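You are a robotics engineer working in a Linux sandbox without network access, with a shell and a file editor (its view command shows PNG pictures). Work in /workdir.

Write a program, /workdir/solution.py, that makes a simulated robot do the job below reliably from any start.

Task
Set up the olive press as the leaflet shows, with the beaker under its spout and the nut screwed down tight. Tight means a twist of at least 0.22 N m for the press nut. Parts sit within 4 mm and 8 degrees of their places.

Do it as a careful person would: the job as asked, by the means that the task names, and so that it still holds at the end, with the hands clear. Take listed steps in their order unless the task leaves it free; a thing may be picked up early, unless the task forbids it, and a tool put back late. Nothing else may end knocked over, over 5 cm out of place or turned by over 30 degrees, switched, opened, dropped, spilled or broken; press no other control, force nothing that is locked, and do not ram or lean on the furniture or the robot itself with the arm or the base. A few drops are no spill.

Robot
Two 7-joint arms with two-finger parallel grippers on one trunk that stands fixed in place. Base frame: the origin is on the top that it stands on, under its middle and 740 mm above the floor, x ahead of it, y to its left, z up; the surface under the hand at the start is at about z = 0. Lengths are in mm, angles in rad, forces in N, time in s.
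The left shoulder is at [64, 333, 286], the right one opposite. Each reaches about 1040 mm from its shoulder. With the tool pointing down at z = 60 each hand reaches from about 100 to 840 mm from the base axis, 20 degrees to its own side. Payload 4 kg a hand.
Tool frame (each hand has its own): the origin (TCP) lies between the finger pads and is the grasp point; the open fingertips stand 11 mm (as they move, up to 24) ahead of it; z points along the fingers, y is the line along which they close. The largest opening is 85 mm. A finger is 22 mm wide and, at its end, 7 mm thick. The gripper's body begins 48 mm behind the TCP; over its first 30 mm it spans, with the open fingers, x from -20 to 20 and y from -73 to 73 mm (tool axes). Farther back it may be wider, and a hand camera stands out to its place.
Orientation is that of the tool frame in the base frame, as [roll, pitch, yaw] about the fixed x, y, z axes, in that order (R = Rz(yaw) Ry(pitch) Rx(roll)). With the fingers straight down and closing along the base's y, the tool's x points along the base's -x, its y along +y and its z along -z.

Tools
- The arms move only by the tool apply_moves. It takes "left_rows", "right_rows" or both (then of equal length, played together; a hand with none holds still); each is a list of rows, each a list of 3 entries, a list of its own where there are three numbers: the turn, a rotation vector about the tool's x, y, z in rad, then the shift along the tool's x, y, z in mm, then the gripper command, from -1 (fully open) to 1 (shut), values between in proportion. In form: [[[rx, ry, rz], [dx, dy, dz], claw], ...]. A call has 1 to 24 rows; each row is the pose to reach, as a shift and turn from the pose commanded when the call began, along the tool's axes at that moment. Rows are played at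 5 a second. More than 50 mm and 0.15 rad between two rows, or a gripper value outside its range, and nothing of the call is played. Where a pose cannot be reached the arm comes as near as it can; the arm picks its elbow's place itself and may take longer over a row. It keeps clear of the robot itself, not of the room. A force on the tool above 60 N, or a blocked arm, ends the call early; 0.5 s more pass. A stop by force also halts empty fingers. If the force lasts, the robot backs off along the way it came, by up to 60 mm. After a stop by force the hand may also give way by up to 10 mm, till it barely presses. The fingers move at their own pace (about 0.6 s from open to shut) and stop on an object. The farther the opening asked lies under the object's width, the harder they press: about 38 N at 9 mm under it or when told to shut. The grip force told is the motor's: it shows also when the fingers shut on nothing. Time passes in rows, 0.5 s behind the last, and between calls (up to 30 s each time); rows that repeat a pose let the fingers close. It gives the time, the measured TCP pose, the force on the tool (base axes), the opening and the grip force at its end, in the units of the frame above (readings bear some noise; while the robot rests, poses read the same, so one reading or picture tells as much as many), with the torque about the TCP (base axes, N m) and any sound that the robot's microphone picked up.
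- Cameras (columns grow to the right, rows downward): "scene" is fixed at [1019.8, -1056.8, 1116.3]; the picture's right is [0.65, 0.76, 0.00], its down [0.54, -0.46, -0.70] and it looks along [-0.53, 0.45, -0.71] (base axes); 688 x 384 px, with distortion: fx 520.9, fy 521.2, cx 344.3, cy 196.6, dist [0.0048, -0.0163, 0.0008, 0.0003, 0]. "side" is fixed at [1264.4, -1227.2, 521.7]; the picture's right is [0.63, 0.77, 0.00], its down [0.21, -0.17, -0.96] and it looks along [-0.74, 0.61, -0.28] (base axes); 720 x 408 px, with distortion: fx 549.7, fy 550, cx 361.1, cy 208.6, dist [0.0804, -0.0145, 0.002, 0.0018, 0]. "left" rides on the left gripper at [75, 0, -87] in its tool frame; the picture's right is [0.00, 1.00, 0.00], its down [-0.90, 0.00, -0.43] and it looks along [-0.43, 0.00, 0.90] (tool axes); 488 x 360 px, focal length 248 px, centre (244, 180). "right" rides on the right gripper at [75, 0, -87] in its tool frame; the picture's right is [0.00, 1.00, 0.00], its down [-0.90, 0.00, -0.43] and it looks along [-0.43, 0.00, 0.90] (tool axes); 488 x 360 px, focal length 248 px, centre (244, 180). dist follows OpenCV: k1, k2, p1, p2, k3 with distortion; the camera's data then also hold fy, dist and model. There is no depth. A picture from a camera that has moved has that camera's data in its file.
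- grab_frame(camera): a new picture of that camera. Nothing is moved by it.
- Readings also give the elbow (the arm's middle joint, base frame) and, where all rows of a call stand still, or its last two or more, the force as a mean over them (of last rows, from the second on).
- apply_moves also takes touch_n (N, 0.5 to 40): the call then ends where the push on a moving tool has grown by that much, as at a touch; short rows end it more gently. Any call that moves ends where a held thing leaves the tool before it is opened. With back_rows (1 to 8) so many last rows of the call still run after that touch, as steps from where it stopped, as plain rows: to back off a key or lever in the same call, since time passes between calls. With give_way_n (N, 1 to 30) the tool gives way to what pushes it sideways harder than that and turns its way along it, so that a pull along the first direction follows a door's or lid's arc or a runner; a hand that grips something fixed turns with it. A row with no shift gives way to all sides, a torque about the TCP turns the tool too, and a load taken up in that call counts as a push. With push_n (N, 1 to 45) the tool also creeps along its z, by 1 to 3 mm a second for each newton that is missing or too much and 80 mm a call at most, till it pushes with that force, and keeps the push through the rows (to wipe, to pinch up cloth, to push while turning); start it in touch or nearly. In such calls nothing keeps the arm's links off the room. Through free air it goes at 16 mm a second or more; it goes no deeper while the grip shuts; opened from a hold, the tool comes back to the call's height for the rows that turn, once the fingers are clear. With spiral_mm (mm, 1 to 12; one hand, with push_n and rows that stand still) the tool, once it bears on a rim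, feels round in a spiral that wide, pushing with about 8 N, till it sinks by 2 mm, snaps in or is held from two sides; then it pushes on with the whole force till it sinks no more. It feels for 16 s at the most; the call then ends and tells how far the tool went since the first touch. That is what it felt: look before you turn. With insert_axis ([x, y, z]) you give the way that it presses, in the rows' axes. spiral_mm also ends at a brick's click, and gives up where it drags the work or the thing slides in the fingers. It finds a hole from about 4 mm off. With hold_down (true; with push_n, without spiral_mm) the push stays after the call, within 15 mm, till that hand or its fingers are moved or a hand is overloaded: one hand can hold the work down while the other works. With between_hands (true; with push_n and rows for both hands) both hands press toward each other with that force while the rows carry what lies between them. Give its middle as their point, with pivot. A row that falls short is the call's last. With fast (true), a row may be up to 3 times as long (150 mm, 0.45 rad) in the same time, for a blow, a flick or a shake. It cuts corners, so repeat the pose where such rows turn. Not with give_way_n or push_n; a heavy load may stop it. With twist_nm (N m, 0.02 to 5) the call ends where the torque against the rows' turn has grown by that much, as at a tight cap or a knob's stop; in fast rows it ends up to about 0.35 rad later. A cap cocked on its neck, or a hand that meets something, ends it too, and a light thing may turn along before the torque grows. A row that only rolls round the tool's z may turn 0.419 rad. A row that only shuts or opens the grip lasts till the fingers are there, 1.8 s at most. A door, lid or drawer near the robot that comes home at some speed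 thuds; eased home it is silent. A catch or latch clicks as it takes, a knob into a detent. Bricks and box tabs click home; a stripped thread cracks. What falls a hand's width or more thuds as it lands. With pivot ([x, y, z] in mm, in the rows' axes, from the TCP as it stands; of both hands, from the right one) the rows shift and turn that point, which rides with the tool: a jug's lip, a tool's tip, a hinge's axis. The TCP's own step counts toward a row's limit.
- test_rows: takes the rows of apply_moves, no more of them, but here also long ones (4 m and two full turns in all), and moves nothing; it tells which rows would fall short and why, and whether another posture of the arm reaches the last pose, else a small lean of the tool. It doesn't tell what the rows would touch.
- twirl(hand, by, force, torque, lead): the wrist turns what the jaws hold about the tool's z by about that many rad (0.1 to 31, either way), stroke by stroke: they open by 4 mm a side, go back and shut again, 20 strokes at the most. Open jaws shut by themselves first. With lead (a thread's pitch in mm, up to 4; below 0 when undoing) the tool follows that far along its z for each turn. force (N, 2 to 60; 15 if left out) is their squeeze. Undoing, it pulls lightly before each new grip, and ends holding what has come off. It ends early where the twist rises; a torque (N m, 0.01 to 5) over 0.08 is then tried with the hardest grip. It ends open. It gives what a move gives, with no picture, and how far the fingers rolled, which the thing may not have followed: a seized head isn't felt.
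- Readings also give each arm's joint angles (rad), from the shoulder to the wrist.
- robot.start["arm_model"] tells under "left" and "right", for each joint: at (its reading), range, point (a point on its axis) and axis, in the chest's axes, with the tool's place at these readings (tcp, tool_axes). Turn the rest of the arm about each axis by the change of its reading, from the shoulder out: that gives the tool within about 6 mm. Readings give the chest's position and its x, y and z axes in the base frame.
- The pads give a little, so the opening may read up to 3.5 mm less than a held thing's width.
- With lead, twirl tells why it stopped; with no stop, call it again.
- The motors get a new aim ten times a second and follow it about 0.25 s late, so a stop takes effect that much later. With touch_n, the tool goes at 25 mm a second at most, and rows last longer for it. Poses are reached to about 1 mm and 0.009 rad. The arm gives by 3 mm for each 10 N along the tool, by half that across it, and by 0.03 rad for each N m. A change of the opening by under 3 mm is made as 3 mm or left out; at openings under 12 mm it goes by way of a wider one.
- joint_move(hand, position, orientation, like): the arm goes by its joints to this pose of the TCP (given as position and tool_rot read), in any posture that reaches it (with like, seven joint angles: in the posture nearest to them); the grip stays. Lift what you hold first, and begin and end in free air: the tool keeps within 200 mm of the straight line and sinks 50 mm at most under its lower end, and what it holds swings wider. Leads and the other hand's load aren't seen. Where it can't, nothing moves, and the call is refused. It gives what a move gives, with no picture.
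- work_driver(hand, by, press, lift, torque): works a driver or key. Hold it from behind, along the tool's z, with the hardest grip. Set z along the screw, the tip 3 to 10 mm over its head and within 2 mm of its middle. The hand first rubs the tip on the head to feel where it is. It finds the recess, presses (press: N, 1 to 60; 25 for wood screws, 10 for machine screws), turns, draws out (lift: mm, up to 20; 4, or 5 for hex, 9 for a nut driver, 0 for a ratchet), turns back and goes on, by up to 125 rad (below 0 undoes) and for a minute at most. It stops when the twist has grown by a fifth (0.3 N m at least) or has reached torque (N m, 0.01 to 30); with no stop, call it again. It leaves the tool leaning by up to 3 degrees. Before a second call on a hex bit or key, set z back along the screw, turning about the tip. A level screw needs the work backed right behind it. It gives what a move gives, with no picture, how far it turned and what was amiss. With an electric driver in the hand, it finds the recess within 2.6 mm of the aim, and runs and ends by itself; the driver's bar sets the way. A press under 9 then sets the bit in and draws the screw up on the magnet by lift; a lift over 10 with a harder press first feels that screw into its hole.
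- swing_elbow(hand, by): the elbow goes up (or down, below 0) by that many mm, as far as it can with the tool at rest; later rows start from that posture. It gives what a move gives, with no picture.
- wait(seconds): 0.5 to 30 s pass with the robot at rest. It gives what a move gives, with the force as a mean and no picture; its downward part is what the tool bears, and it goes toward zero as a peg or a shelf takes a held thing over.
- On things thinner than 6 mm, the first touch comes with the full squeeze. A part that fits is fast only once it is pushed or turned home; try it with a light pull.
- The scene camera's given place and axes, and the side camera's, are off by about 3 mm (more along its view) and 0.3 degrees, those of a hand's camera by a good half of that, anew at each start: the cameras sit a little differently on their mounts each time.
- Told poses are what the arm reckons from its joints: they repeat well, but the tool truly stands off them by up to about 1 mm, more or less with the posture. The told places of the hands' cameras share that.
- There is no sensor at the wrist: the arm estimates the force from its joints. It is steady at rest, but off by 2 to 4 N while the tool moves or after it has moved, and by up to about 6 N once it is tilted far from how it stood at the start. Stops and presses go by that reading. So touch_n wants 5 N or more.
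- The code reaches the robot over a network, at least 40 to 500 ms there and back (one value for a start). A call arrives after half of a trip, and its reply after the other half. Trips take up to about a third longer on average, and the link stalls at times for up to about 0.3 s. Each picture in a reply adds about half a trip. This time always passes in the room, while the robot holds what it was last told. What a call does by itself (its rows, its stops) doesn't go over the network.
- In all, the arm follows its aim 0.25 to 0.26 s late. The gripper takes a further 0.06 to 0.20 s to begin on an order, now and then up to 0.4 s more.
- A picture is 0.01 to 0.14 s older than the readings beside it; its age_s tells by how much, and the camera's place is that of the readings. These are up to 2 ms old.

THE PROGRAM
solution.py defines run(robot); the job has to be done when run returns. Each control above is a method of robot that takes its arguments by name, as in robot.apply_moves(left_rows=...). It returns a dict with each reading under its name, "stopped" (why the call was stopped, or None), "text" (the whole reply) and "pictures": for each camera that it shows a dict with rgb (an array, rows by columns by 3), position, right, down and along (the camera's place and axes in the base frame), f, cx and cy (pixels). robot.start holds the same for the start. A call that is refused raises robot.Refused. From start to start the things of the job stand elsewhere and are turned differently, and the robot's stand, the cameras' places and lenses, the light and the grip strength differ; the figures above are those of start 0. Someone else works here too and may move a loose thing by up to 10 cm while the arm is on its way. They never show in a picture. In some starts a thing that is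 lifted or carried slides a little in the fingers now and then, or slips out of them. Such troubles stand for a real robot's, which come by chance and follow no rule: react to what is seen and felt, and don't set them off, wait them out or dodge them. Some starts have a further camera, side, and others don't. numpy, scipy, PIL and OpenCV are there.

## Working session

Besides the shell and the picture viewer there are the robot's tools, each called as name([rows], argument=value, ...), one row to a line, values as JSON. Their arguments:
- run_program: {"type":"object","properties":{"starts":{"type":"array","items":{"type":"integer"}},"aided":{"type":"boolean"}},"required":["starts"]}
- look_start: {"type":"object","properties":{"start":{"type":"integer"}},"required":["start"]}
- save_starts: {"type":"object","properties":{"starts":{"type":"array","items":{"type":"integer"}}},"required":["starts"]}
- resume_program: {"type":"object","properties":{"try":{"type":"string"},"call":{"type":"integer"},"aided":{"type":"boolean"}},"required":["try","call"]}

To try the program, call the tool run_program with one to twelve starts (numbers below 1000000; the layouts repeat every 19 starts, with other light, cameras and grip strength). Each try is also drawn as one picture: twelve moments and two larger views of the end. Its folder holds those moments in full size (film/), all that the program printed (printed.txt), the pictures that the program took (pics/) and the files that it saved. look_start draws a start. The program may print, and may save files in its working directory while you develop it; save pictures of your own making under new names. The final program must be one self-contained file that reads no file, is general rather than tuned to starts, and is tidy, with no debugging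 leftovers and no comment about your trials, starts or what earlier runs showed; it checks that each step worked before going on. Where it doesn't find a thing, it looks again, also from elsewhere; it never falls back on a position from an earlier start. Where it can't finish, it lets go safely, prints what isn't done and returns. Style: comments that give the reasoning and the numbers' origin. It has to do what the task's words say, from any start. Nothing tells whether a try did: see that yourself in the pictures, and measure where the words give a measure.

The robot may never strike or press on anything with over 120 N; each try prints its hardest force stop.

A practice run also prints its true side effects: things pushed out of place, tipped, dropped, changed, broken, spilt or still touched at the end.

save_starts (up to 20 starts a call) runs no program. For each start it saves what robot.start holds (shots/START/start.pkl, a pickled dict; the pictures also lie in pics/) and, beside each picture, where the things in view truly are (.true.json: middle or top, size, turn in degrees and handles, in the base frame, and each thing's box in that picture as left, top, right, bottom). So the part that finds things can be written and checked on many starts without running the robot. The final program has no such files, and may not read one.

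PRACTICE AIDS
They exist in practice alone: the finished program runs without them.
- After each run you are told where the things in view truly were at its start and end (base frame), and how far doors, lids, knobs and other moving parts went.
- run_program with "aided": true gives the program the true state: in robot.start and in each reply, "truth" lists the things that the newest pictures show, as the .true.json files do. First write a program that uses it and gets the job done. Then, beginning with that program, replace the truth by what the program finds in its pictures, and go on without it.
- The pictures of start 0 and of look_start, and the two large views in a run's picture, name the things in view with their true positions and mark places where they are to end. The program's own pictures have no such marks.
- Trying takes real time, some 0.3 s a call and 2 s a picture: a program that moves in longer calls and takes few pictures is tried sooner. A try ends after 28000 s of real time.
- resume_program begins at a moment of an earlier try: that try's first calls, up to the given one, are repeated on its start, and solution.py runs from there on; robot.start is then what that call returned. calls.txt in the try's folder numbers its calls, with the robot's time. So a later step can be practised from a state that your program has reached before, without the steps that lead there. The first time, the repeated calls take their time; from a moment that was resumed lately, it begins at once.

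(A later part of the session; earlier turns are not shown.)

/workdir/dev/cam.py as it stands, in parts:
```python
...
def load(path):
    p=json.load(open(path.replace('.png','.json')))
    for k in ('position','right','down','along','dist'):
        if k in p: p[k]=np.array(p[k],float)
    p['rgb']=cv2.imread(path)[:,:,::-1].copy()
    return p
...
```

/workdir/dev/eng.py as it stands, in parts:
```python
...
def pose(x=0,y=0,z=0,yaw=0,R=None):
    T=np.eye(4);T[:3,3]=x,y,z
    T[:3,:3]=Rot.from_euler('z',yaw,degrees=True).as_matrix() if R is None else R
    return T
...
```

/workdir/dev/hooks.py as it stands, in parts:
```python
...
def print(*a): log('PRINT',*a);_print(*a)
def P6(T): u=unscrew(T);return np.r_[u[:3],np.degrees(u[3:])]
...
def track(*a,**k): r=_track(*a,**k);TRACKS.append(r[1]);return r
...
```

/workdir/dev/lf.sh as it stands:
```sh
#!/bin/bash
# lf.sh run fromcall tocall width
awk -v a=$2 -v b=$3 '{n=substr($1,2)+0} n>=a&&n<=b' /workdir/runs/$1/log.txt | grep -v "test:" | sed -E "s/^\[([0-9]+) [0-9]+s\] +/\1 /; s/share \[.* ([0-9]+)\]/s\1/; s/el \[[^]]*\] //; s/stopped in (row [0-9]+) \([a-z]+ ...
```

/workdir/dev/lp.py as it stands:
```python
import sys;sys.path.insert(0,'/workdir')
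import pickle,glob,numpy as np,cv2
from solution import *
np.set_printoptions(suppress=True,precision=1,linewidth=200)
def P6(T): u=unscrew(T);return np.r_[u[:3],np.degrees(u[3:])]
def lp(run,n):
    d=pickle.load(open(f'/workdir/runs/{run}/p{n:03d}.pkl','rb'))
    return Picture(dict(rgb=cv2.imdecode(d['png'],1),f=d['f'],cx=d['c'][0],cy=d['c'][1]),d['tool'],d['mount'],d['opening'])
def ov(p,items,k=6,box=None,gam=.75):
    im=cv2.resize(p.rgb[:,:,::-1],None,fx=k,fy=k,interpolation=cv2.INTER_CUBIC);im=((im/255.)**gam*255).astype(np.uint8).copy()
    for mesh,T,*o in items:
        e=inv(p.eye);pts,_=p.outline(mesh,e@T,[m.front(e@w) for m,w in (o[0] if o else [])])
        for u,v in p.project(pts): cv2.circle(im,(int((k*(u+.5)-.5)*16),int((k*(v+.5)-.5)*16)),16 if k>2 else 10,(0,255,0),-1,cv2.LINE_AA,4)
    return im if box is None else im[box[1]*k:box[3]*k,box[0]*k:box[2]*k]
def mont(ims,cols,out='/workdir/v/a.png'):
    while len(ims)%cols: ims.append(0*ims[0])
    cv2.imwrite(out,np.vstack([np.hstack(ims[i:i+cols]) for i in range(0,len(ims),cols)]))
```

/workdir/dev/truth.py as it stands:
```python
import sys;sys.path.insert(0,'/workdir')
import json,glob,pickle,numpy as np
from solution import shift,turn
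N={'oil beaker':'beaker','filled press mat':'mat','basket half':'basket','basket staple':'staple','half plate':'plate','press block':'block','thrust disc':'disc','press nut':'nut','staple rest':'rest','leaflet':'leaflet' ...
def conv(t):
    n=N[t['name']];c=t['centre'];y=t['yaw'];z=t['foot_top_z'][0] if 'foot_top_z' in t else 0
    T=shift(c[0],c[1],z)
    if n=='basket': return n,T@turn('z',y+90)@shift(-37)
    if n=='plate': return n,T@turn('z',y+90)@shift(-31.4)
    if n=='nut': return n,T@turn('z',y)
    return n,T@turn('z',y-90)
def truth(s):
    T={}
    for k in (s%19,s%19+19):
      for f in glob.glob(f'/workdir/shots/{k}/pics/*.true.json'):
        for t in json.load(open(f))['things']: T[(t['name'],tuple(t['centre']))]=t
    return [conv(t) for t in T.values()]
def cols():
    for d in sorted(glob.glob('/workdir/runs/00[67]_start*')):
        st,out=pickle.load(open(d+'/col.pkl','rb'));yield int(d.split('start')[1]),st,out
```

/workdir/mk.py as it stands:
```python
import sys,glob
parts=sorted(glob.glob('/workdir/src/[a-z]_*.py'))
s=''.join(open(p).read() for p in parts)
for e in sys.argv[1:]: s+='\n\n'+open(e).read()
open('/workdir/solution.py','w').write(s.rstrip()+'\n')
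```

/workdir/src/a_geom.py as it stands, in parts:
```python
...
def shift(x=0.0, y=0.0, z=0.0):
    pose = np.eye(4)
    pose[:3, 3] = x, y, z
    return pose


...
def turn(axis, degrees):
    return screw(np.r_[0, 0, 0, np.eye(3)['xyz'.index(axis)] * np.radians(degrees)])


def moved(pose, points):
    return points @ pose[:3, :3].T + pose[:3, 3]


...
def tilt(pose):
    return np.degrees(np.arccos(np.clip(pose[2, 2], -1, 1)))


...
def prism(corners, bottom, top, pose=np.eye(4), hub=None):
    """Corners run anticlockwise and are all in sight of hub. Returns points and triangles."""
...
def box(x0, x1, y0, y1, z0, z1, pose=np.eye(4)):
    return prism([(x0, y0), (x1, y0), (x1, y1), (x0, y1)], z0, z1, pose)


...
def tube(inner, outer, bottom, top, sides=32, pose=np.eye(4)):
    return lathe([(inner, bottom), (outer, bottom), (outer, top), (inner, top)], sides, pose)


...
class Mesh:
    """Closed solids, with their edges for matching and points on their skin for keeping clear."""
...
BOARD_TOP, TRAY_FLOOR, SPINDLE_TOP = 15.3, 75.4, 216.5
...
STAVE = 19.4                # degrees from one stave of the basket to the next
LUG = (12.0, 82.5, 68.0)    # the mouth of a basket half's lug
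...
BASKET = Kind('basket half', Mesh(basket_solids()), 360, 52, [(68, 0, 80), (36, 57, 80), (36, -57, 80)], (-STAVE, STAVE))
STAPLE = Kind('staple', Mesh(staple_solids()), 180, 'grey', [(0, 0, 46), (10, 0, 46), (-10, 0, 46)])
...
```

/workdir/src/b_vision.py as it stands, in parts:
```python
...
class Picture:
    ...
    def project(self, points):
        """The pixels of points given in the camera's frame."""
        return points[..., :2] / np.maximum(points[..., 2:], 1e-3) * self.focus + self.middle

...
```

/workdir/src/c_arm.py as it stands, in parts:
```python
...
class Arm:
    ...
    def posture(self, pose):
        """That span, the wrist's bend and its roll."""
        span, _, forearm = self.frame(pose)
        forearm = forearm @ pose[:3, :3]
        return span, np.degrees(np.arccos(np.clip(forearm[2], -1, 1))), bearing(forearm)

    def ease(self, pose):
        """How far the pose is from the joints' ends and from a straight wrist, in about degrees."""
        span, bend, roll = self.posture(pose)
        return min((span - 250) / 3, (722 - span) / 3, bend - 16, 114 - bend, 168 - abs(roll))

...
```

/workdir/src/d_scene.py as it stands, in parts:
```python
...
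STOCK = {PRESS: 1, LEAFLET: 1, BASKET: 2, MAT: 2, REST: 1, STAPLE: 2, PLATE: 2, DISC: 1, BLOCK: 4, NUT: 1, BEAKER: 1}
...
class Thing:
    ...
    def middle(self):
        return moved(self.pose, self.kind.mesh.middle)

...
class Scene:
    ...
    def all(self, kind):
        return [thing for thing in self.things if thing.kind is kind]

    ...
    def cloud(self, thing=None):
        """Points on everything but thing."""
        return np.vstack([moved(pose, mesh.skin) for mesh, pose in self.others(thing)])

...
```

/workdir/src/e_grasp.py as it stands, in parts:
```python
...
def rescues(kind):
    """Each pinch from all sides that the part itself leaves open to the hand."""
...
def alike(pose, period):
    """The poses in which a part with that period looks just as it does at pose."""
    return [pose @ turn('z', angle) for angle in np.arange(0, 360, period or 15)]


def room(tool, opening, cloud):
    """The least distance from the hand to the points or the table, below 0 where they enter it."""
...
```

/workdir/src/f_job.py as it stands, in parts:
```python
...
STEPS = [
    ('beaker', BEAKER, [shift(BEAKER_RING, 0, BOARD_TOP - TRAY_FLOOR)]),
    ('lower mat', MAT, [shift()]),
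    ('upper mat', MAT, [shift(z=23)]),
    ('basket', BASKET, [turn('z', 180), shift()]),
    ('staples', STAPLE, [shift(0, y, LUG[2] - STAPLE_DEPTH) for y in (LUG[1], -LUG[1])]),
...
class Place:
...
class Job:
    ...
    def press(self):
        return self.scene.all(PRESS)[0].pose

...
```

View /workdir/runs/027_start68/film.png

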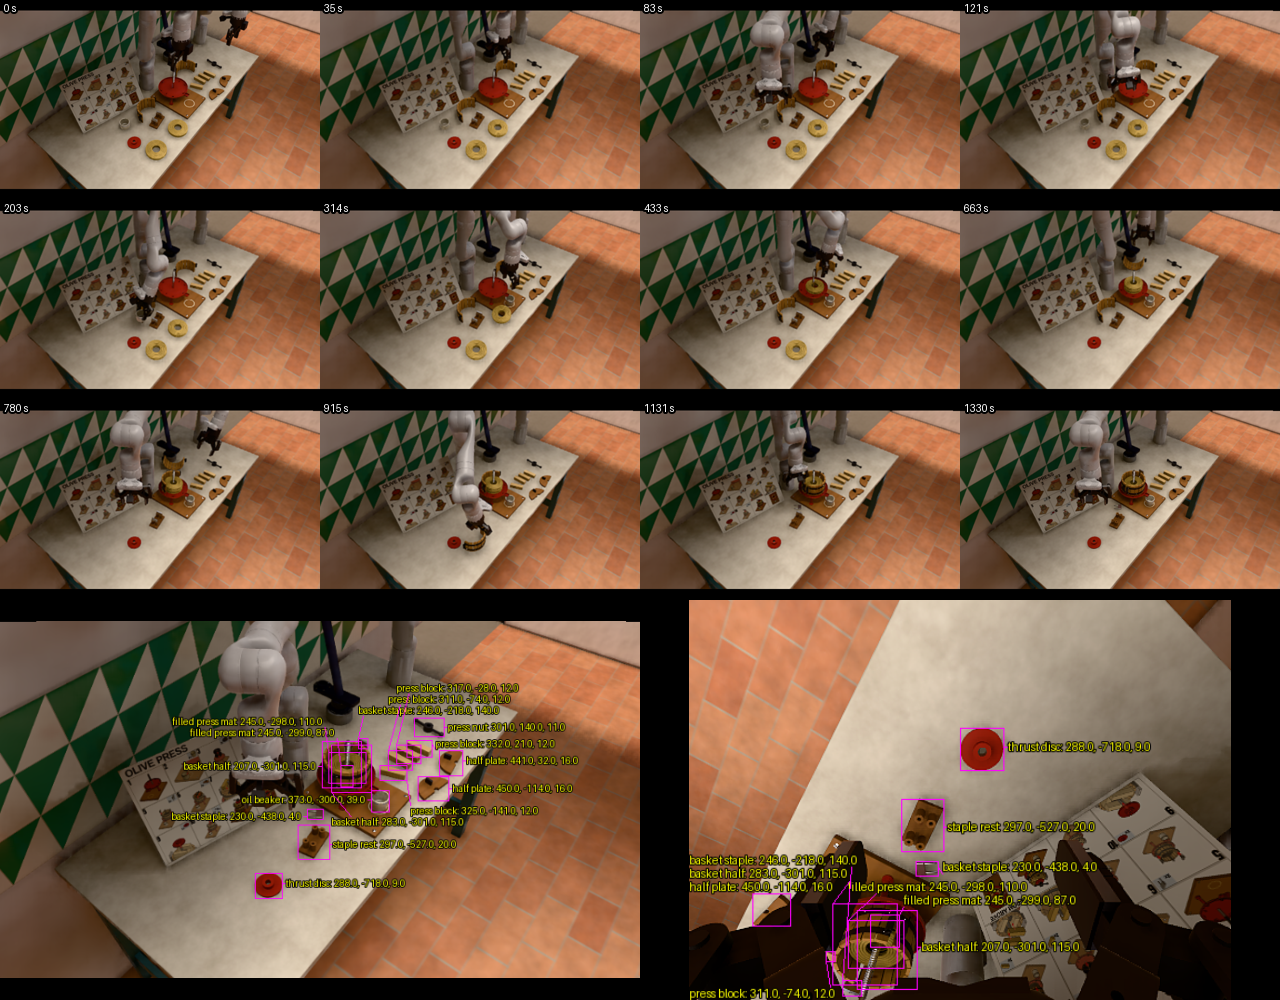

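```bash
cd /workdir; python3 - <<'E'
import glob,re,numpy as np
for f in sorted(glob.glob('runs/020_*/joints.txt')+glob.glob('runs/027_*/joints.txt')):
    R=[]
    for l in open(f):
        v=re.findall(r'-?\d+\.?\d*',l);R.append([float(x) for x in v]+[l.split()[2]=='l'])
    R=np.array(R);q2=R[:,6];ex=R[:,12]
    i=np.argsort(q2)[:1][0];j=np.argmin(ex)
    print(f[5:16],'min q2',q2[i],'call',R[i,0],'n<-22',(q2<-22).sum(),R[q2<-22,0].astype(int)[:14],'min elbow x',ex[j],R[j,0],R[j,5:8])
E
```

```text
020_start55 min q2 -23.0 call 799.0 n<-22 6 [444 445 798 799 801 802] min elbow x -104.0 798.0 [  3. -23.  -3.]
020_start56 min q2 -25.0 call 291.0 n<-22 5 [291 807 808 810 811] min elbow x -96.0 807.0 [-22. -23.  -8.]
020_start57 min q2 -23.0 call 816.0 n<-22 4 [813 814 816 817] min elbow x -106.0 813.0 [ -8. -23.  -9.]
020_start58 min q2 -24.0 call 502.0 n<-22 6 [501 502 813 814 816 817] min elbow x -105.0 813.0 [  3. -23.  -3.]
020_start59 min q2 -27.0 call 559.0 n<-22 6 [558 559 739 740 742 743] min elbow x -102.0 739.0 [  9. -23.   0.]
020_start60 min q2 -23.0 call 311.0 n<-22 1 [311] min elbow x -70.0 312.0 [  6. -18.   1.]
020_start61 min q2 -23.0 call 719.0 n<-22 4 [715 716 718 719] min elbow x -104.0 715.0 [ -2. -23.  -6.]
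020_start63 min q2 -23.0 call 311.0 n<-22 1 [311] min elbow x -69.0 349.0 [  0. -18. -11.]
027_start64 min q2 -29.0 call 974.0 n<-22 22 [357 358 359 362 363 364 365 366 549 550 633 634 637 638] min elbow x -118.0 358.0 [-13. -25. -16.]
027_start65 min q2 -74.0 call 369.0 n<-22 138 [366 367 368 369 420 421 424 425 426 427 428 555 556 559] min elbow x -171.0 591.0 [-11. -34. -14.]
027_start66 min q2 -43.0 call 483.0 n<-22 39 [294 359 425 471 472 473 476 477 478 479 482 483 484 485] min elbow x -113.0 1581.0 [  9. -25.  12.]
027_start67 min q2 -18.0 call 180.0 n<-22 0 [] min elbow x -57.0 31.0 [  0. -16.  -5.]
027_start68 min q2 -37.0 call 806.0 n<-22 37 [297 602 603 606 607 608 609 610 768 769 770 771 772 773] min elbow x -188.0 804.0 [-14. -37.  18.]
027_start69 min q2 -50.0 call 743.0 n<-22 37 [401 742 743 830 831 834 835 836 837 838 881 882 885 886] min elbow x -116.0 830.0 [-20. -26. -19.]
027_start70 min q2 -29.0 call 601.0 n<-22 17 [ 258  259  340  341  342  345  346  347  348  349  352  600  601 1089] min elbow x -121.0 341.0 [-11. -26. -15.]
027_start71 min q2 -40.0 call 1390.0 n<-22 67 [348 349 462 463 464 467 468 469 470 471 474 535 536 537] min elbow x -194.0 1390.0 [-23. -40. -24.]
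```

```bash
cd /workdir; dev/lf.sh 027_start65 330 700 200 | head -70; echo; dev/lf.sh 027_start67 180 460 200 | head -50
```

```text
330 inspect basket half other [0.6 -0. 75.5 -0.3 -0.2 179.6] misfit 1.2 s83 
352 review 3 {'moved': [('basket half', 2.7)]}
352 STATE 7
353 plan basket half right at [181. -600.1 0.4] lean 20 room 20.0/8.9 ease 5/27
364 held [-0.5 -0. -0.3 -0.1 0.7 0.3] s80 w 8.8
372 held [-0.4 -0.1 -0.2 -0.3 0.6 -0.1] s89 w 8.8
376 held [-0.6 -0.1 -0.4 -0.2 0.7 -0. ] s85 w 8.8
383 inspect basket half other [-0.1 0.1 75.6 -0.1 -0. 179.4] misfit 1.2 s90 
383 inspect basket half fresh [-0.5 -0.1 75.5 0. 0.1 0.4] misfit 1.0 s91 
383 STATE 8
384 plan staple right at [312.2 -572.4 14.9] lean -15 room 9.7/3.1 ease 31/17
397 DROP staple at [319. -554.6 80.6] 2 of 23 w 0.0
397 PRINT Setback: forced drop.
402 TRUTH odd ('basket staple', [316.0, -546.0, 26.0], 95.0, 54, [10.0, 43.0])
415 inspect beaker fresh [128.8 0.2 16.2 0.1 0.6 0. ] misfit 1.0 s83 SECOND LOOK
425 r 5 [195.6 -353.1 324.2] F [0.4 0.2 0. ] w 85.3 0.0 
426 r 5 [193. -364.1 324. ] F [0.8 -0.3 -0.8] w 85.3 0.0 
427 r 3 [191.8 -367.9 322.8] F [1.3 0.6 1. ] w 85.3 0.0 
428 r 0 {'seconds': 0.5} [191.9 -367.9 322.8] F [1.4 0.6 1. ] w 85.3 0.2 
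429 inspect basket half fresh [0.6 0.3 75.5 -0.1 0. 179.5] misfit 1.5 s90 SECOND LOOK
443 inspect basket half fresh [-0.5 -0.2 75.4 -0. 0.1 0.5] misfit 1.1 s88 SECOND LOOK
464 review 3 {'lacks': ['staple']}
464 suspects staple 3 [[276, -538, 16], [26, -393, 29], [315, -546, 25], [384, -471, 19], [156, -427, 27]]
487 identify staple 3 [276. -538. 16.] (array([299., -557., 11.]), 'tilt', 76) best shares [77 58]
487 STATE 9
488 plan staple right at [306.6 -515.9 14.4] lean -15 room 9.4/3.0 ease 26/18
500 held [-0.3 0.1 -0.4 0.4 0.6 -0.5] s94 w 34.1
507 held [-0.2 0.4 1.5 0.7 3.3 0.2] s86 w 34.1
510 held [-0. 0.2 1.5 -0.1 3.9 0.3] s90 w 34.1
517 TRUTH odd ('basket staple', [316.0, -545.0, 26.0], 95.0, 54, [10.0, 43.0])
517 inspect staple fresh [-0. 81.7 117.6 0.1 -0. -1.3] misfit 0.8 s94 
517 STATE 10
517 PRINT Setback: no arm can move the staple.
521 inspect staple other [-0. 81.8 117.7 0.1 -0. -1.2] misfit 0.8 s94 
541 review 3 {'lacks': ['staple']}
541 suspects staple 3 [[218, -358, 121], [409, -193, 21], [140, -273, 33], [177, -238, 16], [258, -145, 17], [371, -353, 60], [266, -88, 21], [250, -217, 17]]
555 r 5 [179. -350.7 238. ] F [-1.3 1. 1.8] w 84.8 0.0 
556 r 0 {'seconds': 0.5} [179.7 -350.8 237.5] F [-1.4 0.9 1.4] w 84.8 0.0 
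564 identify staple 3 [218. -358. 121.] False best shares []
585 identify staple 3 [409. -193. 21.] False best shares [62 60 56 56]
591 r 5 [139.5 -272.3 366.7] F [0.4 0.4 0.7] w 84.8 0.0 
592 r 1 [140.3 -273.1 365.7] F [-1.1 0.8 1.6] w 84.8 0.0 
593 r 0 {'seconds': 0.5} [140.2 -273.1 365.7] F [-1.2 0.9 1.5] w 84.8 0.1 
596 r 5 [136. -275.2 359. ] F [0. 0.4 0.9] w 84.8 0.1 
597 r 5 [131.1 -279.4 360.1] F [-0.6 1. 0.7] w 84.8 0.1 
598 r 5 [127.2 -281.9 287.1] F [-1.1 0.7 2.1] w 84.8 0.0 
599 r 0 {'seconds': 0.5} [127.5 -281.9 287.5] F [-0.8 0.3 1.5] w 84.8 0.0 
606 identify staple 3 [140. -273. 33.] (array([142., -286., 18.]), 'tilt', 79) best shares [78 69 66 65]
606 STATE 11
607 plan staple FALLEN tilt79 w8 -> tilt44 to [226. -652.] right at [142.1 -308.9 13.3] lean 30 room -2.1/19.7 ease 23/36
613 r 21 t9 [143.5 -255.7 41.9] F [-0.5 1.7 1.8] w 17.9 0.6 STOP row 21 force
613 PRINT Setback: the right arm did not arrive 
619 inspect staple other [-0. 81.8 117.7 0.1 -0. -1.2] misfit 0.8 s78 
638 STATE 12
639 plan staple FALLEN tilt79 w8 -> tilt44 to [226. -652.] right at [141.7 -308.1 13.3] lean 30 room -2.4/19.7 ease 24/36
645 r 22 t9 [143.8 -256.6 41.7] F [-1. 3.3 2.1] w 18.5 0.4 STOP row 22 force
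645 PRINT Setback: the right arm did not arrive 
651 inspect staple other [-0. 81.8 117.7 0.1 -0. -1.2] misfit 0.8 s78 
670 STATE 13
671 plan staple FALLEN tilt79 w8 -> tilt44 to [254. -668.] right at [141.7 -308.8 13.2] lean 45 room -1.5/9.1 ease 4/28
677 r 19 t9 [144.9 -262.7 43.8] F [-1.3 2.7 0.7] w 17.9 0.0 STOP row 19 force
677 PRINT Setback: the right arm did not arrive 
683 inspect staple other [-0. 81.8 117.7 0.1 -0. -1.2] misfit 0.8 s78 

181 inspect mat fresh [10.6 3.5 76.4 -0. 0.3 14.9] misfit 11.3 s98 SECOND LOOK
181 STATE 2
193 inspect mat fresh [0.7 -0.8 76.3 -0. -0. -0.1] misfit 1.3 s97 
193 STATE 3
194 plan mat right at [433.7 -493. 0.1] lean -30 room 19.0/3.8 ease 42/36
209 DROP mat at [360.5 -367.3 119.4] 5 of 9 w 0.0
209 PRINT Setback: forced drop.
214 TRUTH odd ('filled press mat', [365.0, -364.0, 63.0], 104.0, 42, [3.0, 122.0])
226 inspect beaker fresh [126.2 7.4 16.9 0.7 0.8 151.1] misfit 7.9 s81 SECOND LOOK
226 inspect mat fresh [0.9 -1.1 76.4 -0.3 -0.1 -0.2] misfit 1.7 s92 SECOND LOOK
246 review 3 {'lacks': ['mat']}
246 suspects mat 3 [[366, -365, 63]]
267 identify mat 3 [366. -365. 63.] (array([366., -365., 64.]), 'tilt', 42) best shares [100 99 99 99]
267 STATE 4
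268 plan beaker to [374. -620.] right at [372.1 -293.4 16.9] lean 20 room -2.0/20.0 ease 14/33
279 r 13 t9 [375.7 -290.3 95.2] F [0.6 -0.4 0.3] w 69.9 0.0 STOP row 9 force
279 PRINT Setback: the right arm did not arrive 
298 inspect beaker fresh [126.8 7.8 17.1 0.8 0.7 151.2] misfit 8.2 s94 SECOND LOOK
318 STATE 5
325 plan beaker to [374. -301.] left at [372.7 -293. 17.1] lean 20 room -1.6/-3.0 ease 25/22
333 l 13 t9 [375.5 -289.1 94.4] F [0.5 -0.2 -0.6] w 70.5 0.2 STOP row 9 force
333 PRINT Setback: the left arm did not arrive 
356 inspect beaker fresh [126.7 7.8 17.4 0.8 0.5 151.2] misfit 8.1 s92 SECOND LOOK
376 STATE 6
377 plan beaker to [374. -620.] right at [372.6 -293. 17.4] lean 20 room -1.9/20.0 ease 14/33
388 r 13 t9 [375.6 -290.3 95.2] F [1.1 -0.5 1.6] w 69.9 0.1 STOP row 8 force
388 PRINT Setback: the right arm did not arrive 
407 inspect beaker fresh [126.6 7.7 17.4 0.7 0.5 151.2] misfit 8.0 s94 SECOND LOOK
427 STATE 7
428 plan beaker to [374. -620.] right at [372.5 -293.1 17.4] lean 20 room -2.0/20.0 ease 14/33
439 r 13 t9 [375.5 -290.2 94.9] F [1.7 -1. 2.1] w 70.5 0.0 STOP row 9 force
439 PRINT Setback: the right arm did not arrive 
458 inspect beaker fresh [126.6 7.8 17.3 0.7 0.5 151.3] misfit 8.2 s91 SECOND LOOK
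```

```bash
cd /workdir; export OMP_NUM_THREADS=1 PYTHONPATH=$PYTHONPATH:dev; python3 mk.py; cat dev/crops.py; python3 - <<'E'
from lp import *
import cv2
fs=['027_start65/o487_ident','027_start65/o606_ident','027_start68/o691_ident','027_start69/o678_ident']
mont([cv2.resize(cv2.imread(f'runs/{f}.jpg'),None,fx=.8,fy=.8) for f in fs],2)
E
```

```text
from lp import *
def crops(specs,h=60,k=2,cols=6):
  ims=[]
  for r,a,b,c in specs:
    row=[]
    for n in sorted(int(f[-7:-4]) for f in glob.glob(f'runs/{r}/p[0-9][0-9][0-9].pkl')):
        if a<=n<=b:
            p=lp(r,n);q=moved(inv(p.eye),np.array([c],float));u,v=p.project(q)[0].astype(int)
            if p.shows(q,p.hand)[0]: u=np.clip(u,h,488-h);v=np.clip(v,h,360-h);row.append((q[0,2],n,ov(p,[],k,(u-h,v-h,u+h,v+h))))
    print(r,[(n,int(d)) for d,n,_ in row]);row=[x[2] for x in row][:cols];ims+=row+[0*row[0]]*(cols-len(row))
  mont(ims,cols)
```

View /workdir/v/a.png

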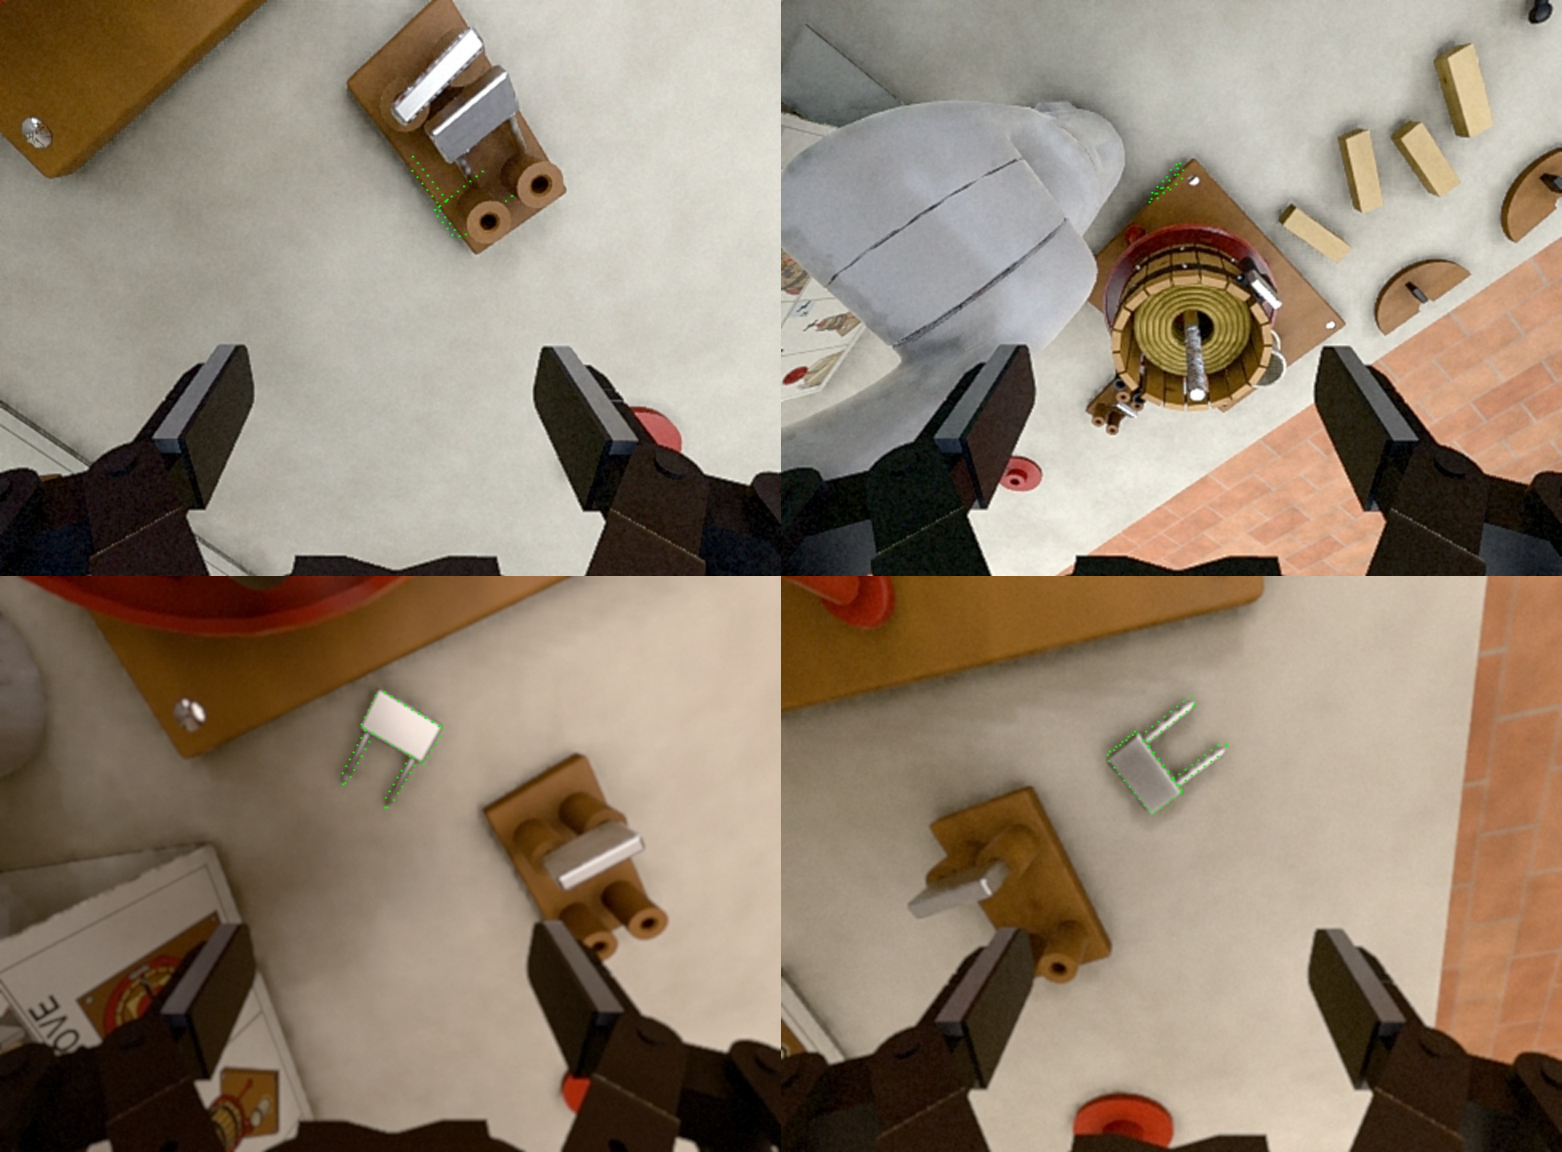

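```bash
cd /workdir; export OMP_NUM_THREADS=1 PYTHONPATH=$PYTHONPATH:dev; cat > dev/st.py <<'E'
from t_plan import *
KN={k.name:k for k in STOCK}
def stjob(run,i):
    d=pickle.load(open(f'/workdir/runs/{run}/state{i:02d}.pkl','rb'))
    st=pickle.load(open(f'/workdir/shots/0/start.pkl','rb'));j=Job(types.SimpleNamespace(start=st))
    j.scene.things=[Thing(KN[n],np.array(T),l) for n,T,l in d['things']];j.scene.dropped={KN[n] for n in d['dropped']}
    j.places=[Place(step,kind,j.press@shift(z=TRAY_FLOOR)@pose) for step,(_,kind,poses) in enumerate(STEPS) for pose in poses]
    for p,i in zip(j.places,d['places']): p.thing=None if i is None else j.scene.things[i]
    return j
def pics(run,a,b): return [lp(run,n) for n in sorted(int(f.split('/p')[-1][:-4]) for f in glob.glob(f'/workdir/runs/{run}/p[0-9]*.pkl')) if a<=n<=b]
E
python3 - <<'E'
from st import *
j=stjob('027_start68',12);t=[t for t in j.scene.all(STAPLE) if t.loose][0];print(P6(t.pose),t.middle,t.pose[:3,:3].round(2))
c=j.scene.cloud(t)
for arm in j.arms.values():
  for g in rescues(STAPLE):
    for s in alike(t.pose,180):
      T=s@g.tool
      if T[2,2]<-.3:
        r=room(T,g.opening,c)
        if r>-3: print(arm.name,g.width,g.tool[:3,3].round(),'down %.0f'%np.degrees(np.arccos(-T[2,2])),'room %.1f'%r,'ease %.0f %.0f'%(arm.ease(T),arm.ease(shift(z=100)@T)),np.round(arm.posture(T)))
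E
```

```text
[ 210.3 -451.6    5.2   46.6   95.9   96.5] [ 228.3 -437.5    5.4] [[-0.6 -0.   0.8]
 [ 0.8 -0.   0.6]
 [-0.   1.   0. ]]
```

```bash
cd /workdir; export OMP_NUM_THREADS=1 PYTHONPATH=$PYTHONPATH:dev; python3 - <<'E'
from st import *
for i in (11,12):
  j=stjob('027_start68',i);t=[t for t in j.scene.all(STAPLE) if t.loose and tilt(t.pose)>20][0];print(P6(t.pose),t.middle,t.pose[:3,:3].round(3).tolist())
c=j.scene.cloud(t)
print(len(rescues(STAPLE)))
arm=j.arms['right']
for g in rescues(STAPLE)[::1]:
    for s in alike(t.pose,180):
      T=s@g.tool
      if T[2,2]<-.5 and g.width>20:
        r=room(T,g.opening,c)
        if r>-14: print(arm.name,g.width,g.tool[:3,3].round(),'down %.0f'%np.degrees(np.arccos(-T[2,2])),'room %.1f %.1f'%(r,room(T,g.opening,c[:0])),'ease %.0f %.0f'%(arm.ease(T),arm.ease(shift(z=100)@T)),np.round(arm.posture(T)))
E
```

```text
[ 210.5 -452.6    5.2   47.4   95.2   95.8] [ 228.8 -438.9    5.4] [[-0.602, -0.006, 0.798], [0.798, -0.003, 0.602], [-0.001, 1.0, 0.007]]
[ 210.3 -451.6    5.2   46.6   95.9   96.5] [ 228.3 -437.5    5.4] [[-0.618, -0.006, 0.786], [0.786, -0.003, 0.618], [-0.001, 1.0, 0.007]]
192
right 34 [ 0. 21. 29.] down 45 room -3.3 9.9 ease -2 -1 [243.  37.  23.]
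right 34 [ 0. 23. 32.] down 30 room -3.3 12.0 ease -15 -6 [206.  28.  27.]
right 34 [ 0. 24. 35.] down 15 room -3.3 16.9 ease -19 -4 [193.  17.  25.]
right 34 [ 0. 25. 38.] down 0 room -8.6 20.0 ease -16 2 [211.   0. -17.]
right 34 [ 0. 25. 38.] down 0 room -8.6 20.0 ease -16 2 [211.   0. 163.]
right 34 [ 0. 24. 35.] down 15 room -3.3 16.9 ease -19 -4 [ 193.   17. -155.]
right 34 [ 0. 23. 32.] down 30 room -3.3 12.0 ease -15 -6 [ 206.   28. -153.]
right 34 [ 0. 21. 29.] down 45 room -3.3 9.9 ease -2 -5 [ 243.   37. -157.]
right 34 [ 0. 15. 29.] down 45 room -9.6 -9.6 ease -2 -2 [245.  36.  25.]
right 34 [ 0. 17. 32.] down 30 room -7.5 -7.5 ease -15 -7 [205.  28.  32.]
right 34 [ 0. 18. 35.] down 15 room -5.4 -2.6 ease -19 -6 [192.  18.  32.]
right 34 [ 0. 18. 38.] down 0 room -12.2 4.9 ease -14 1 [210.   2.  59.]
right 34 [ 0. 18. 38.] down 0 room -12.2 4.9 ease -14 1 [ 210.    2. -121.]
right 34 [ 0. 18. 35.] down 15 room -5.4 -2.6 ease -19 -6 [ 192.   18. -148.]
right 34 [ 0. 17. 32.] down 30 room -7.5 -7.5 ease -15 -7 [ 205.   28. -148.]
right 34 [ 0. 15. 29.] down 45 room -9.6 -9.6 ease -2 -6 [ 245.   36. -155.]
right 34 [ -0. -12.  33.] down 0 room -13.2 -13.2 ease -14 -1 [ 207.    5. -116.]
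right 34 [ 0. 12. 33.] down 0 room -13.2 -13.2 ease -14 -1 [207.   5.  64.]
right 34 [ 0. 12. 33.] down 0 room -13.2 -13.2 ease -14 -1 [ 207.    5. -116.]
right 34 [ -0. -12.  33.] down 0 room -13.2 -13.2 ease -14 -1 [207.   5.  64.]
```

```bash
cd /workdir; dev/lf.sh 027_start66 360 965 200 | grep -v "^[0-9]* [rl] [0-9]" | head -70
```

```text
363 inspect mat fresh [0.8 -1.5 100. 0.2 -0. 0.1] misfit 2.3 s82 SECOND LOOK
363 STATE 7
370 plan basket half left at [154.6 -134.5 -0.3] lean 32 room 0.4/7.4 ease 7/33
386 DROP basket half at [155.9 -135. 228.3] 1 of 7 w 0.0
386 PRINT Setback: forced drop.
391 TRUTH odd ('basket half', [128.0, 37.0, 35.0], -46.0, 90, [0.0, 69.0])
409 inspect beaker fresh [128.3 0.2 17.8 -0.1 1.1 0.1] misfit 1.5 s84 SECOND LOOK
423 inspect mat fresh [1. -1.4 100.7 0.4 0.3 -0. ] misfit 2.9 s85 SECOND LOOK
443 review 3 {'lacks': ['basket half']}
443 suspects basket half 3 [[139, 11, 56], [159, -275, 72]]
464 identify basket half 3 [139. 11. 56.] False best shares [71 70 68 52]
486 identify basket half 3 [159. -275. 72.] False best shares [54 49 47 46]
533 review 7 {'lacks': ['basket half']}
533 suspects basket half 7 [[127, 35, 38], [221, -437, 77]]
553 identify basket half 3 [127. 35. 38.] (array([127., 37., 35.]), 'tilt', 90) best shares [74 52 44 37]
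553 STATE 8
563 plan basket half to [259. 187.] right at [211. -564.5 0.5] lean 20 room 20.0/20.0 ease 11/35
602 review 3 {'lacks': ['basket half']}
602 suspects basket half 3 [[240, 221, 44], [241, -70, 35]]
625 identify basket half 3 [240. 221. 44.] (array([241., 219., 41.]), 'tilt', 179) best shares [82 77 39 28]
627 STATE 9
628 plan basket half FALLEN tilt179 w26 -> tilt89 right at [259.5 185.9 80.3] lean -30 room 20.0/13.0 ease 33/33
654 TRUTH odd ('basket half', [239.0, 220.0, 35.0], -149.0, 90, [0.0, 69.0])
667 review 3 {'lacks': ['basket half']}
667 suspects basket half 3 [[239, 221, 32], [233, -90, 70]]
690 identify basket half 3 [239. 221. 32.] (array([239., 220., 36.]), 'tilt', 90) best shares [89 87 79 76]
692 STATE 10
701 plan basket half FALLEN tilt89 w80 -> tilt29 to [400. 173.] left at [155.5 63.6 -2.8] lean 0 room 19.8/8.4 ease 37/42
706 PRINT Setback: the basket half or something near it has been moved.
729 STATE 11
730 plan basket half FALLEN tilt89 w80 -> tilt29 to [380. -158.] left at [156.1 64.1 -3.3] lean 0 room 20.0/20.0 ease 37/34
754 TRUTH odd ('basket half', [187.0, 27.0, 36.0], 169.0, 90, [-12.0, 84.0])
767 review 3 {'gone': [('nut', [286.0, 61.0])], 'new': [('nut', [293.0, 57.0, -0.0])], 'lacks': ['basket half']}
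767 suspects basket half 3 [[182, 29, 35], [245, -358, 37]]
789 identify basket half 3 [182. 29. 35.] (array([187., 27., 36.]), 'tilt', 90) best shares [93 82 80 79]
791 STATE 12
792 plan basket half FALLEN tilt90 w26 -> tilt0 to [379. -67.] left at [189.1 67.1 73.2] lean 60 room 20.0/8.9 ease 41/30
817 TRUTH odd ('basket half', [362.0, -100.0, 45.0], 150.0, 7, [-5.0, 95.0])
830 review 3 {'lacks': ['basket half']}
830 suspects basket half 3 [[281, -331, 44], [364, -100, 47], [268, 78, 51]]
861 identify basket half 4 [281. -331. 44.] False best shares []
881 identify basket half 3 [364. -100. 47.] (array([362., -100., 46.]), 'tilt', 7) best shares [81 33 31 29]
883 STATE 13
892 plan basket half FALLEN tilt6 w7 -> tilt0 right at [385.3 -65.1 10. ] lean 20 room 20.0/7.9 ease 9/6
907 held [0.5 -0.3 0.2 -1.3 -0.4 0.5] s77 w 9.2
911 held [0.5 -0.2 0.5 -1.1 -0.3 0.5] s68 w 9.2
915 held [0.9 0.2 0.6 -0.7 -0.2 0.9] s69 w 9.2
922 inspect basket half fresh [0.5 -0.8 75.6 0.1 -0.6 180. ] misfit 1.6 s65 
922 STATE 14
923 plan basket half FALLEN tilt90 w26 -> tilt0 to [273. 201.] right at [217.8 253. 73.2] lean -60 room 20.0/5.8 ease 37/48
962 review 3 {'new': [('basket half', [271.0, 201.0, 0.0])], 'moved': [('block', 2.8), ('block', 2.9), ('nut', 3.1)]}
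964 inspect basket half other [0.5 -0.8 75.6 0.1 -0.6 180. ] misfit 1.6 s65 
964 STATE 15
965 plan basket half right at [271.2 201.5 0.2] lean 20 room 20.0/8.2 ease 16/28
```

View /workdir/runs/027_start66/film.png

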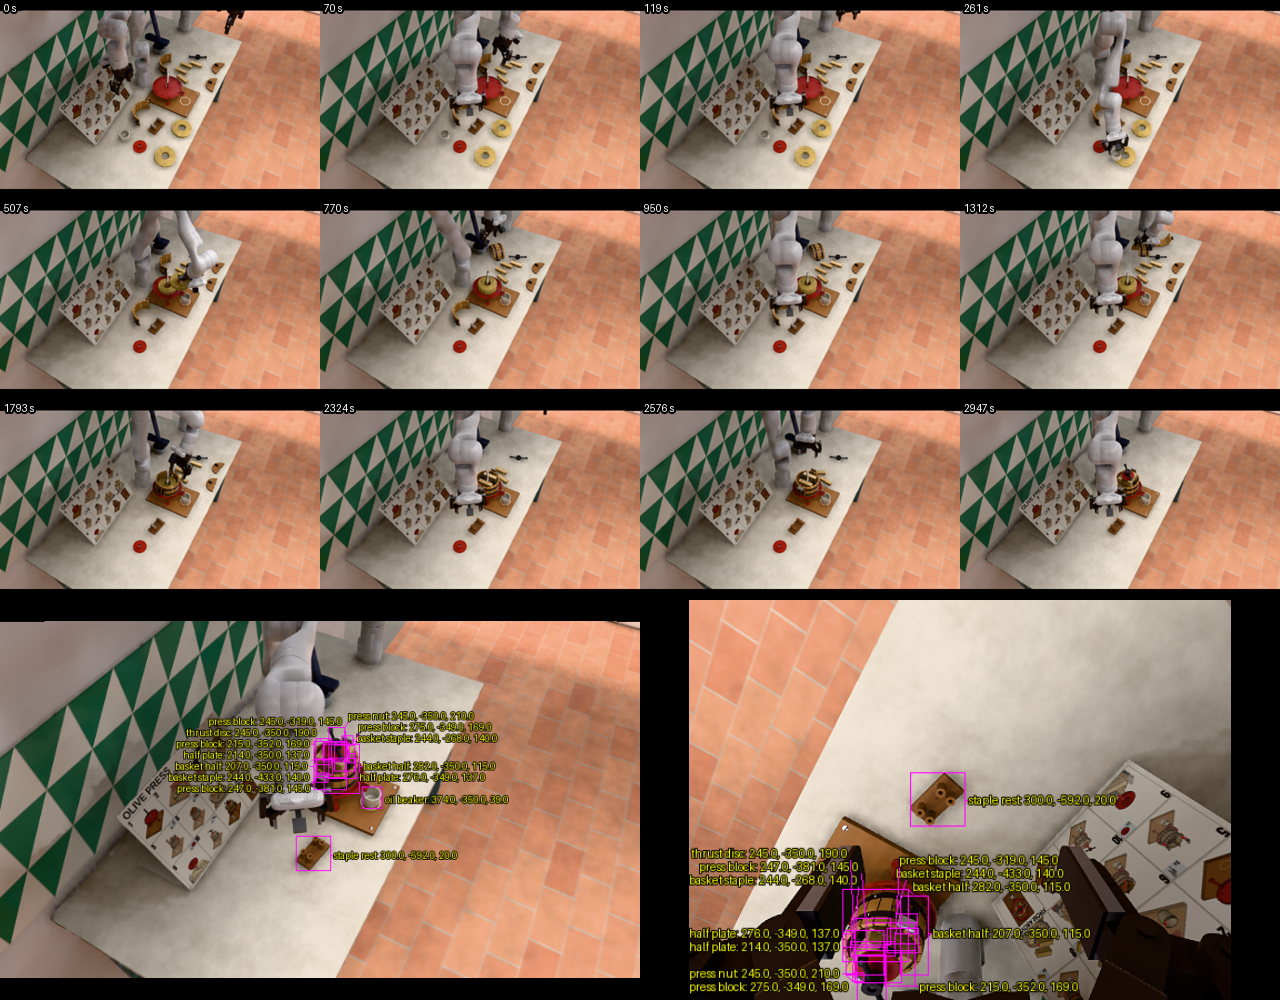

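```bash
cd /workdir; export OMP_NUM_THREADS=1 PYTHONPATH=$PYTHONPATH:dev; dev/lf.sh 027_start66 730 760 200; ls runs/027_start66/ | grep -E "^o(5[3-9]|6[0-9]|7[0-9])"; python3 - <<'E'
from lp import *
import cv2
fs=['o553_ident','o625_ident','o690_ident','o789_ident']
mont([cv2.resize(cv2.imread(f'runs/027_start66/{f}.jpg'),None,fx=.8,fy=.8) for f in fs],2)
E
```

```text
730 plan basket half FALLEN tilt89 w80 -> tilt29 to [380. -158.] left at [156.1 64.1 -3.3] lean 0 room 20.0/20.0 ease 37/34
754 TRUTH odd ('basket half', [187.0, 27.0, 36.0], 169.0, 90, [-12.0, 84.0])
o553_ident.jpg
o568_rev.jpg
o625_ident.jpg
o632_rev.jpg
o690_ident.jpg
o706_rev.jpg
o734_rev.jpg
o789_ident.jpg
o798_rev.jpg
```

View /workdir/v/a.png

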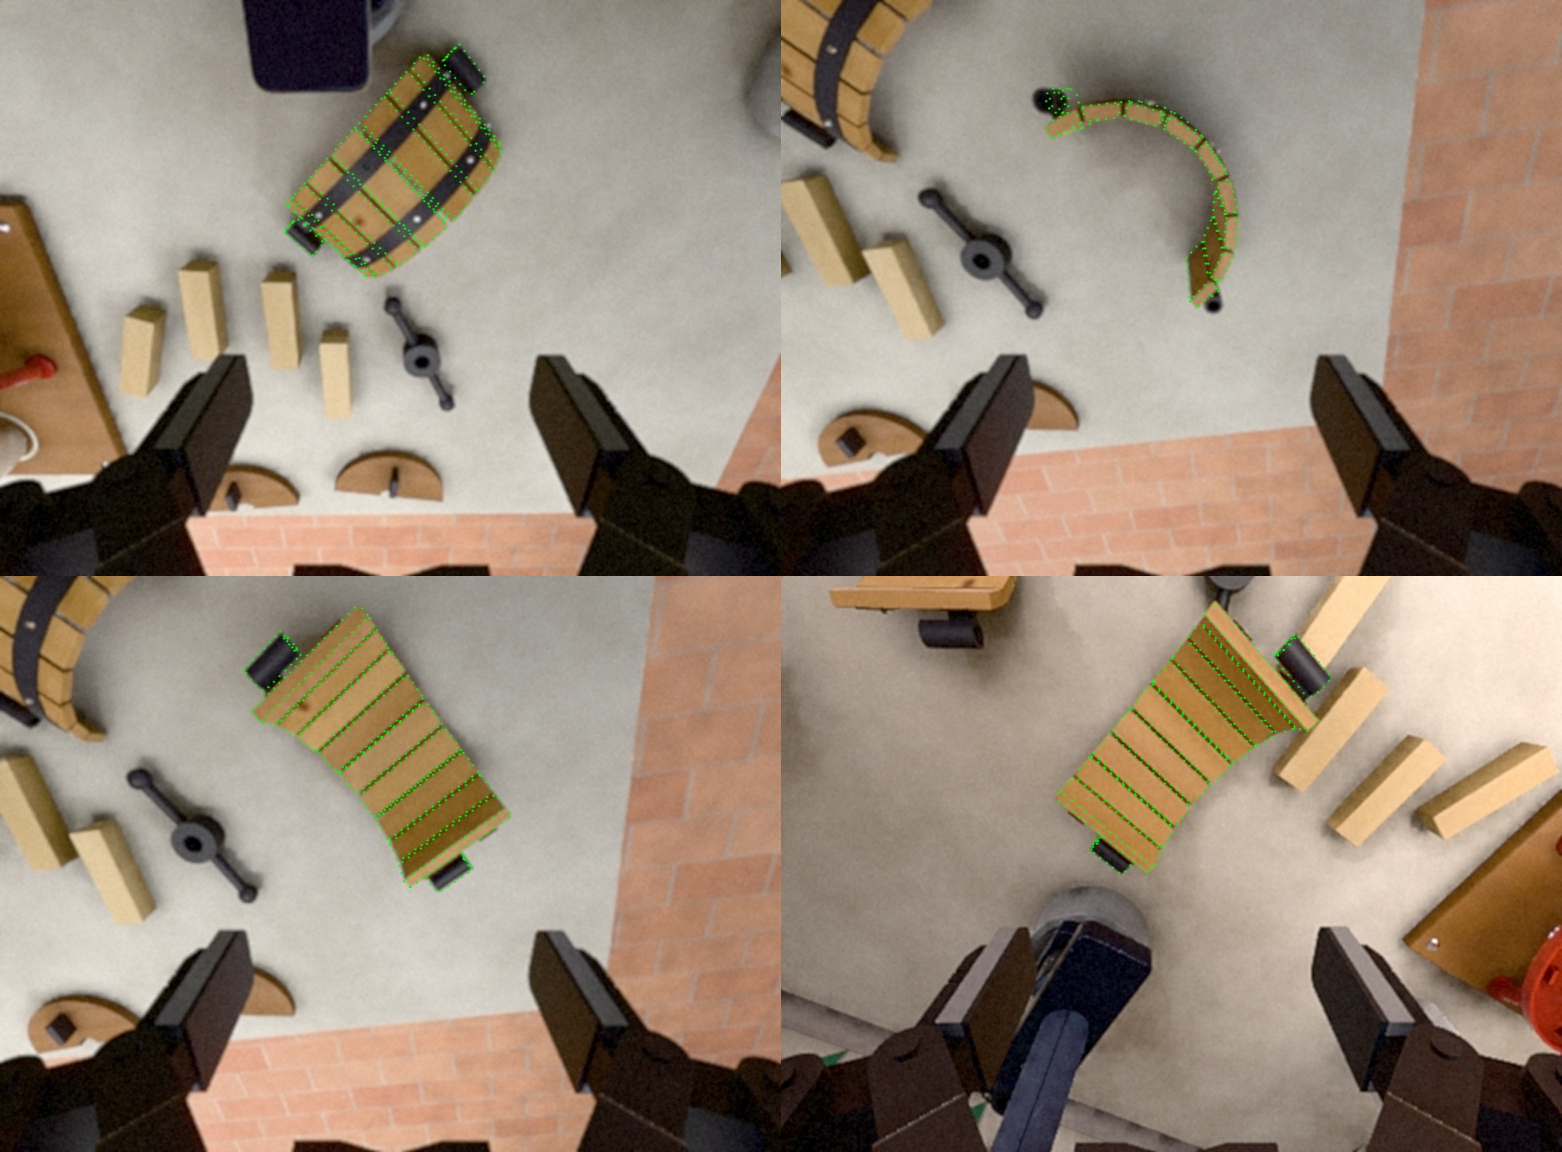

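```bash
cd /workdir; export OMP_NUM_THREADS=1 PYTHONPATH=$PYTHONPATH:dev; cat > /tmp/b.py <<'E'
from st import *
def basket(w0=10.3,w1=11.6,h=((10,22),(54,66)),r=72.7,r0=64,r1=71.5,hoops=True):
    s=[prism([(r0,-w0),(r1,-w1),(r1,w1),(r0,w0)],0,80,turn('z',STAVE*i)) for i in range(-4,5)]
    if hoops: s+=[box(r1,r,-12.4,12.4,a,b,turn('z',STAVE*i)) for i in range(-4,5) for a,b in h]
    return Mesh(s+[tube(4.8,7.2,40,LUG[2],16,shift(LUG[0],y)) for y in(-LUG[1],LUG[1])])
if __name__=='__main__':
    j=stjob('027_start66',8);t=[t for t in j.scene.all(BASKET) if tilt(t.pose)>20][0]
    P=pics('027_start66',535,553);m=basket();T,s=track(m,t.pose,P,[(1,1,1,2,2,2)]*2,[],shift(*t.middle));print(s,len(P))
    ims=[]
    for p in P:
        u,v=p.project(moved(inv(p.eye),t.middle[None]))[0].astype(int);u=np.clip(u,85,403);v=np.clip(v,85,275)
        ims+=[ov(p,[],4,(u-85,v-85,u+85,v+85)),ov(p,[(m,T)],4,(u-85,v-85,u+85,v+85))]
    mont(ims[::2]+ims[1::2],3)
E
python3 /tmp/b.py
```

```text
0.7070707070707071 3
```

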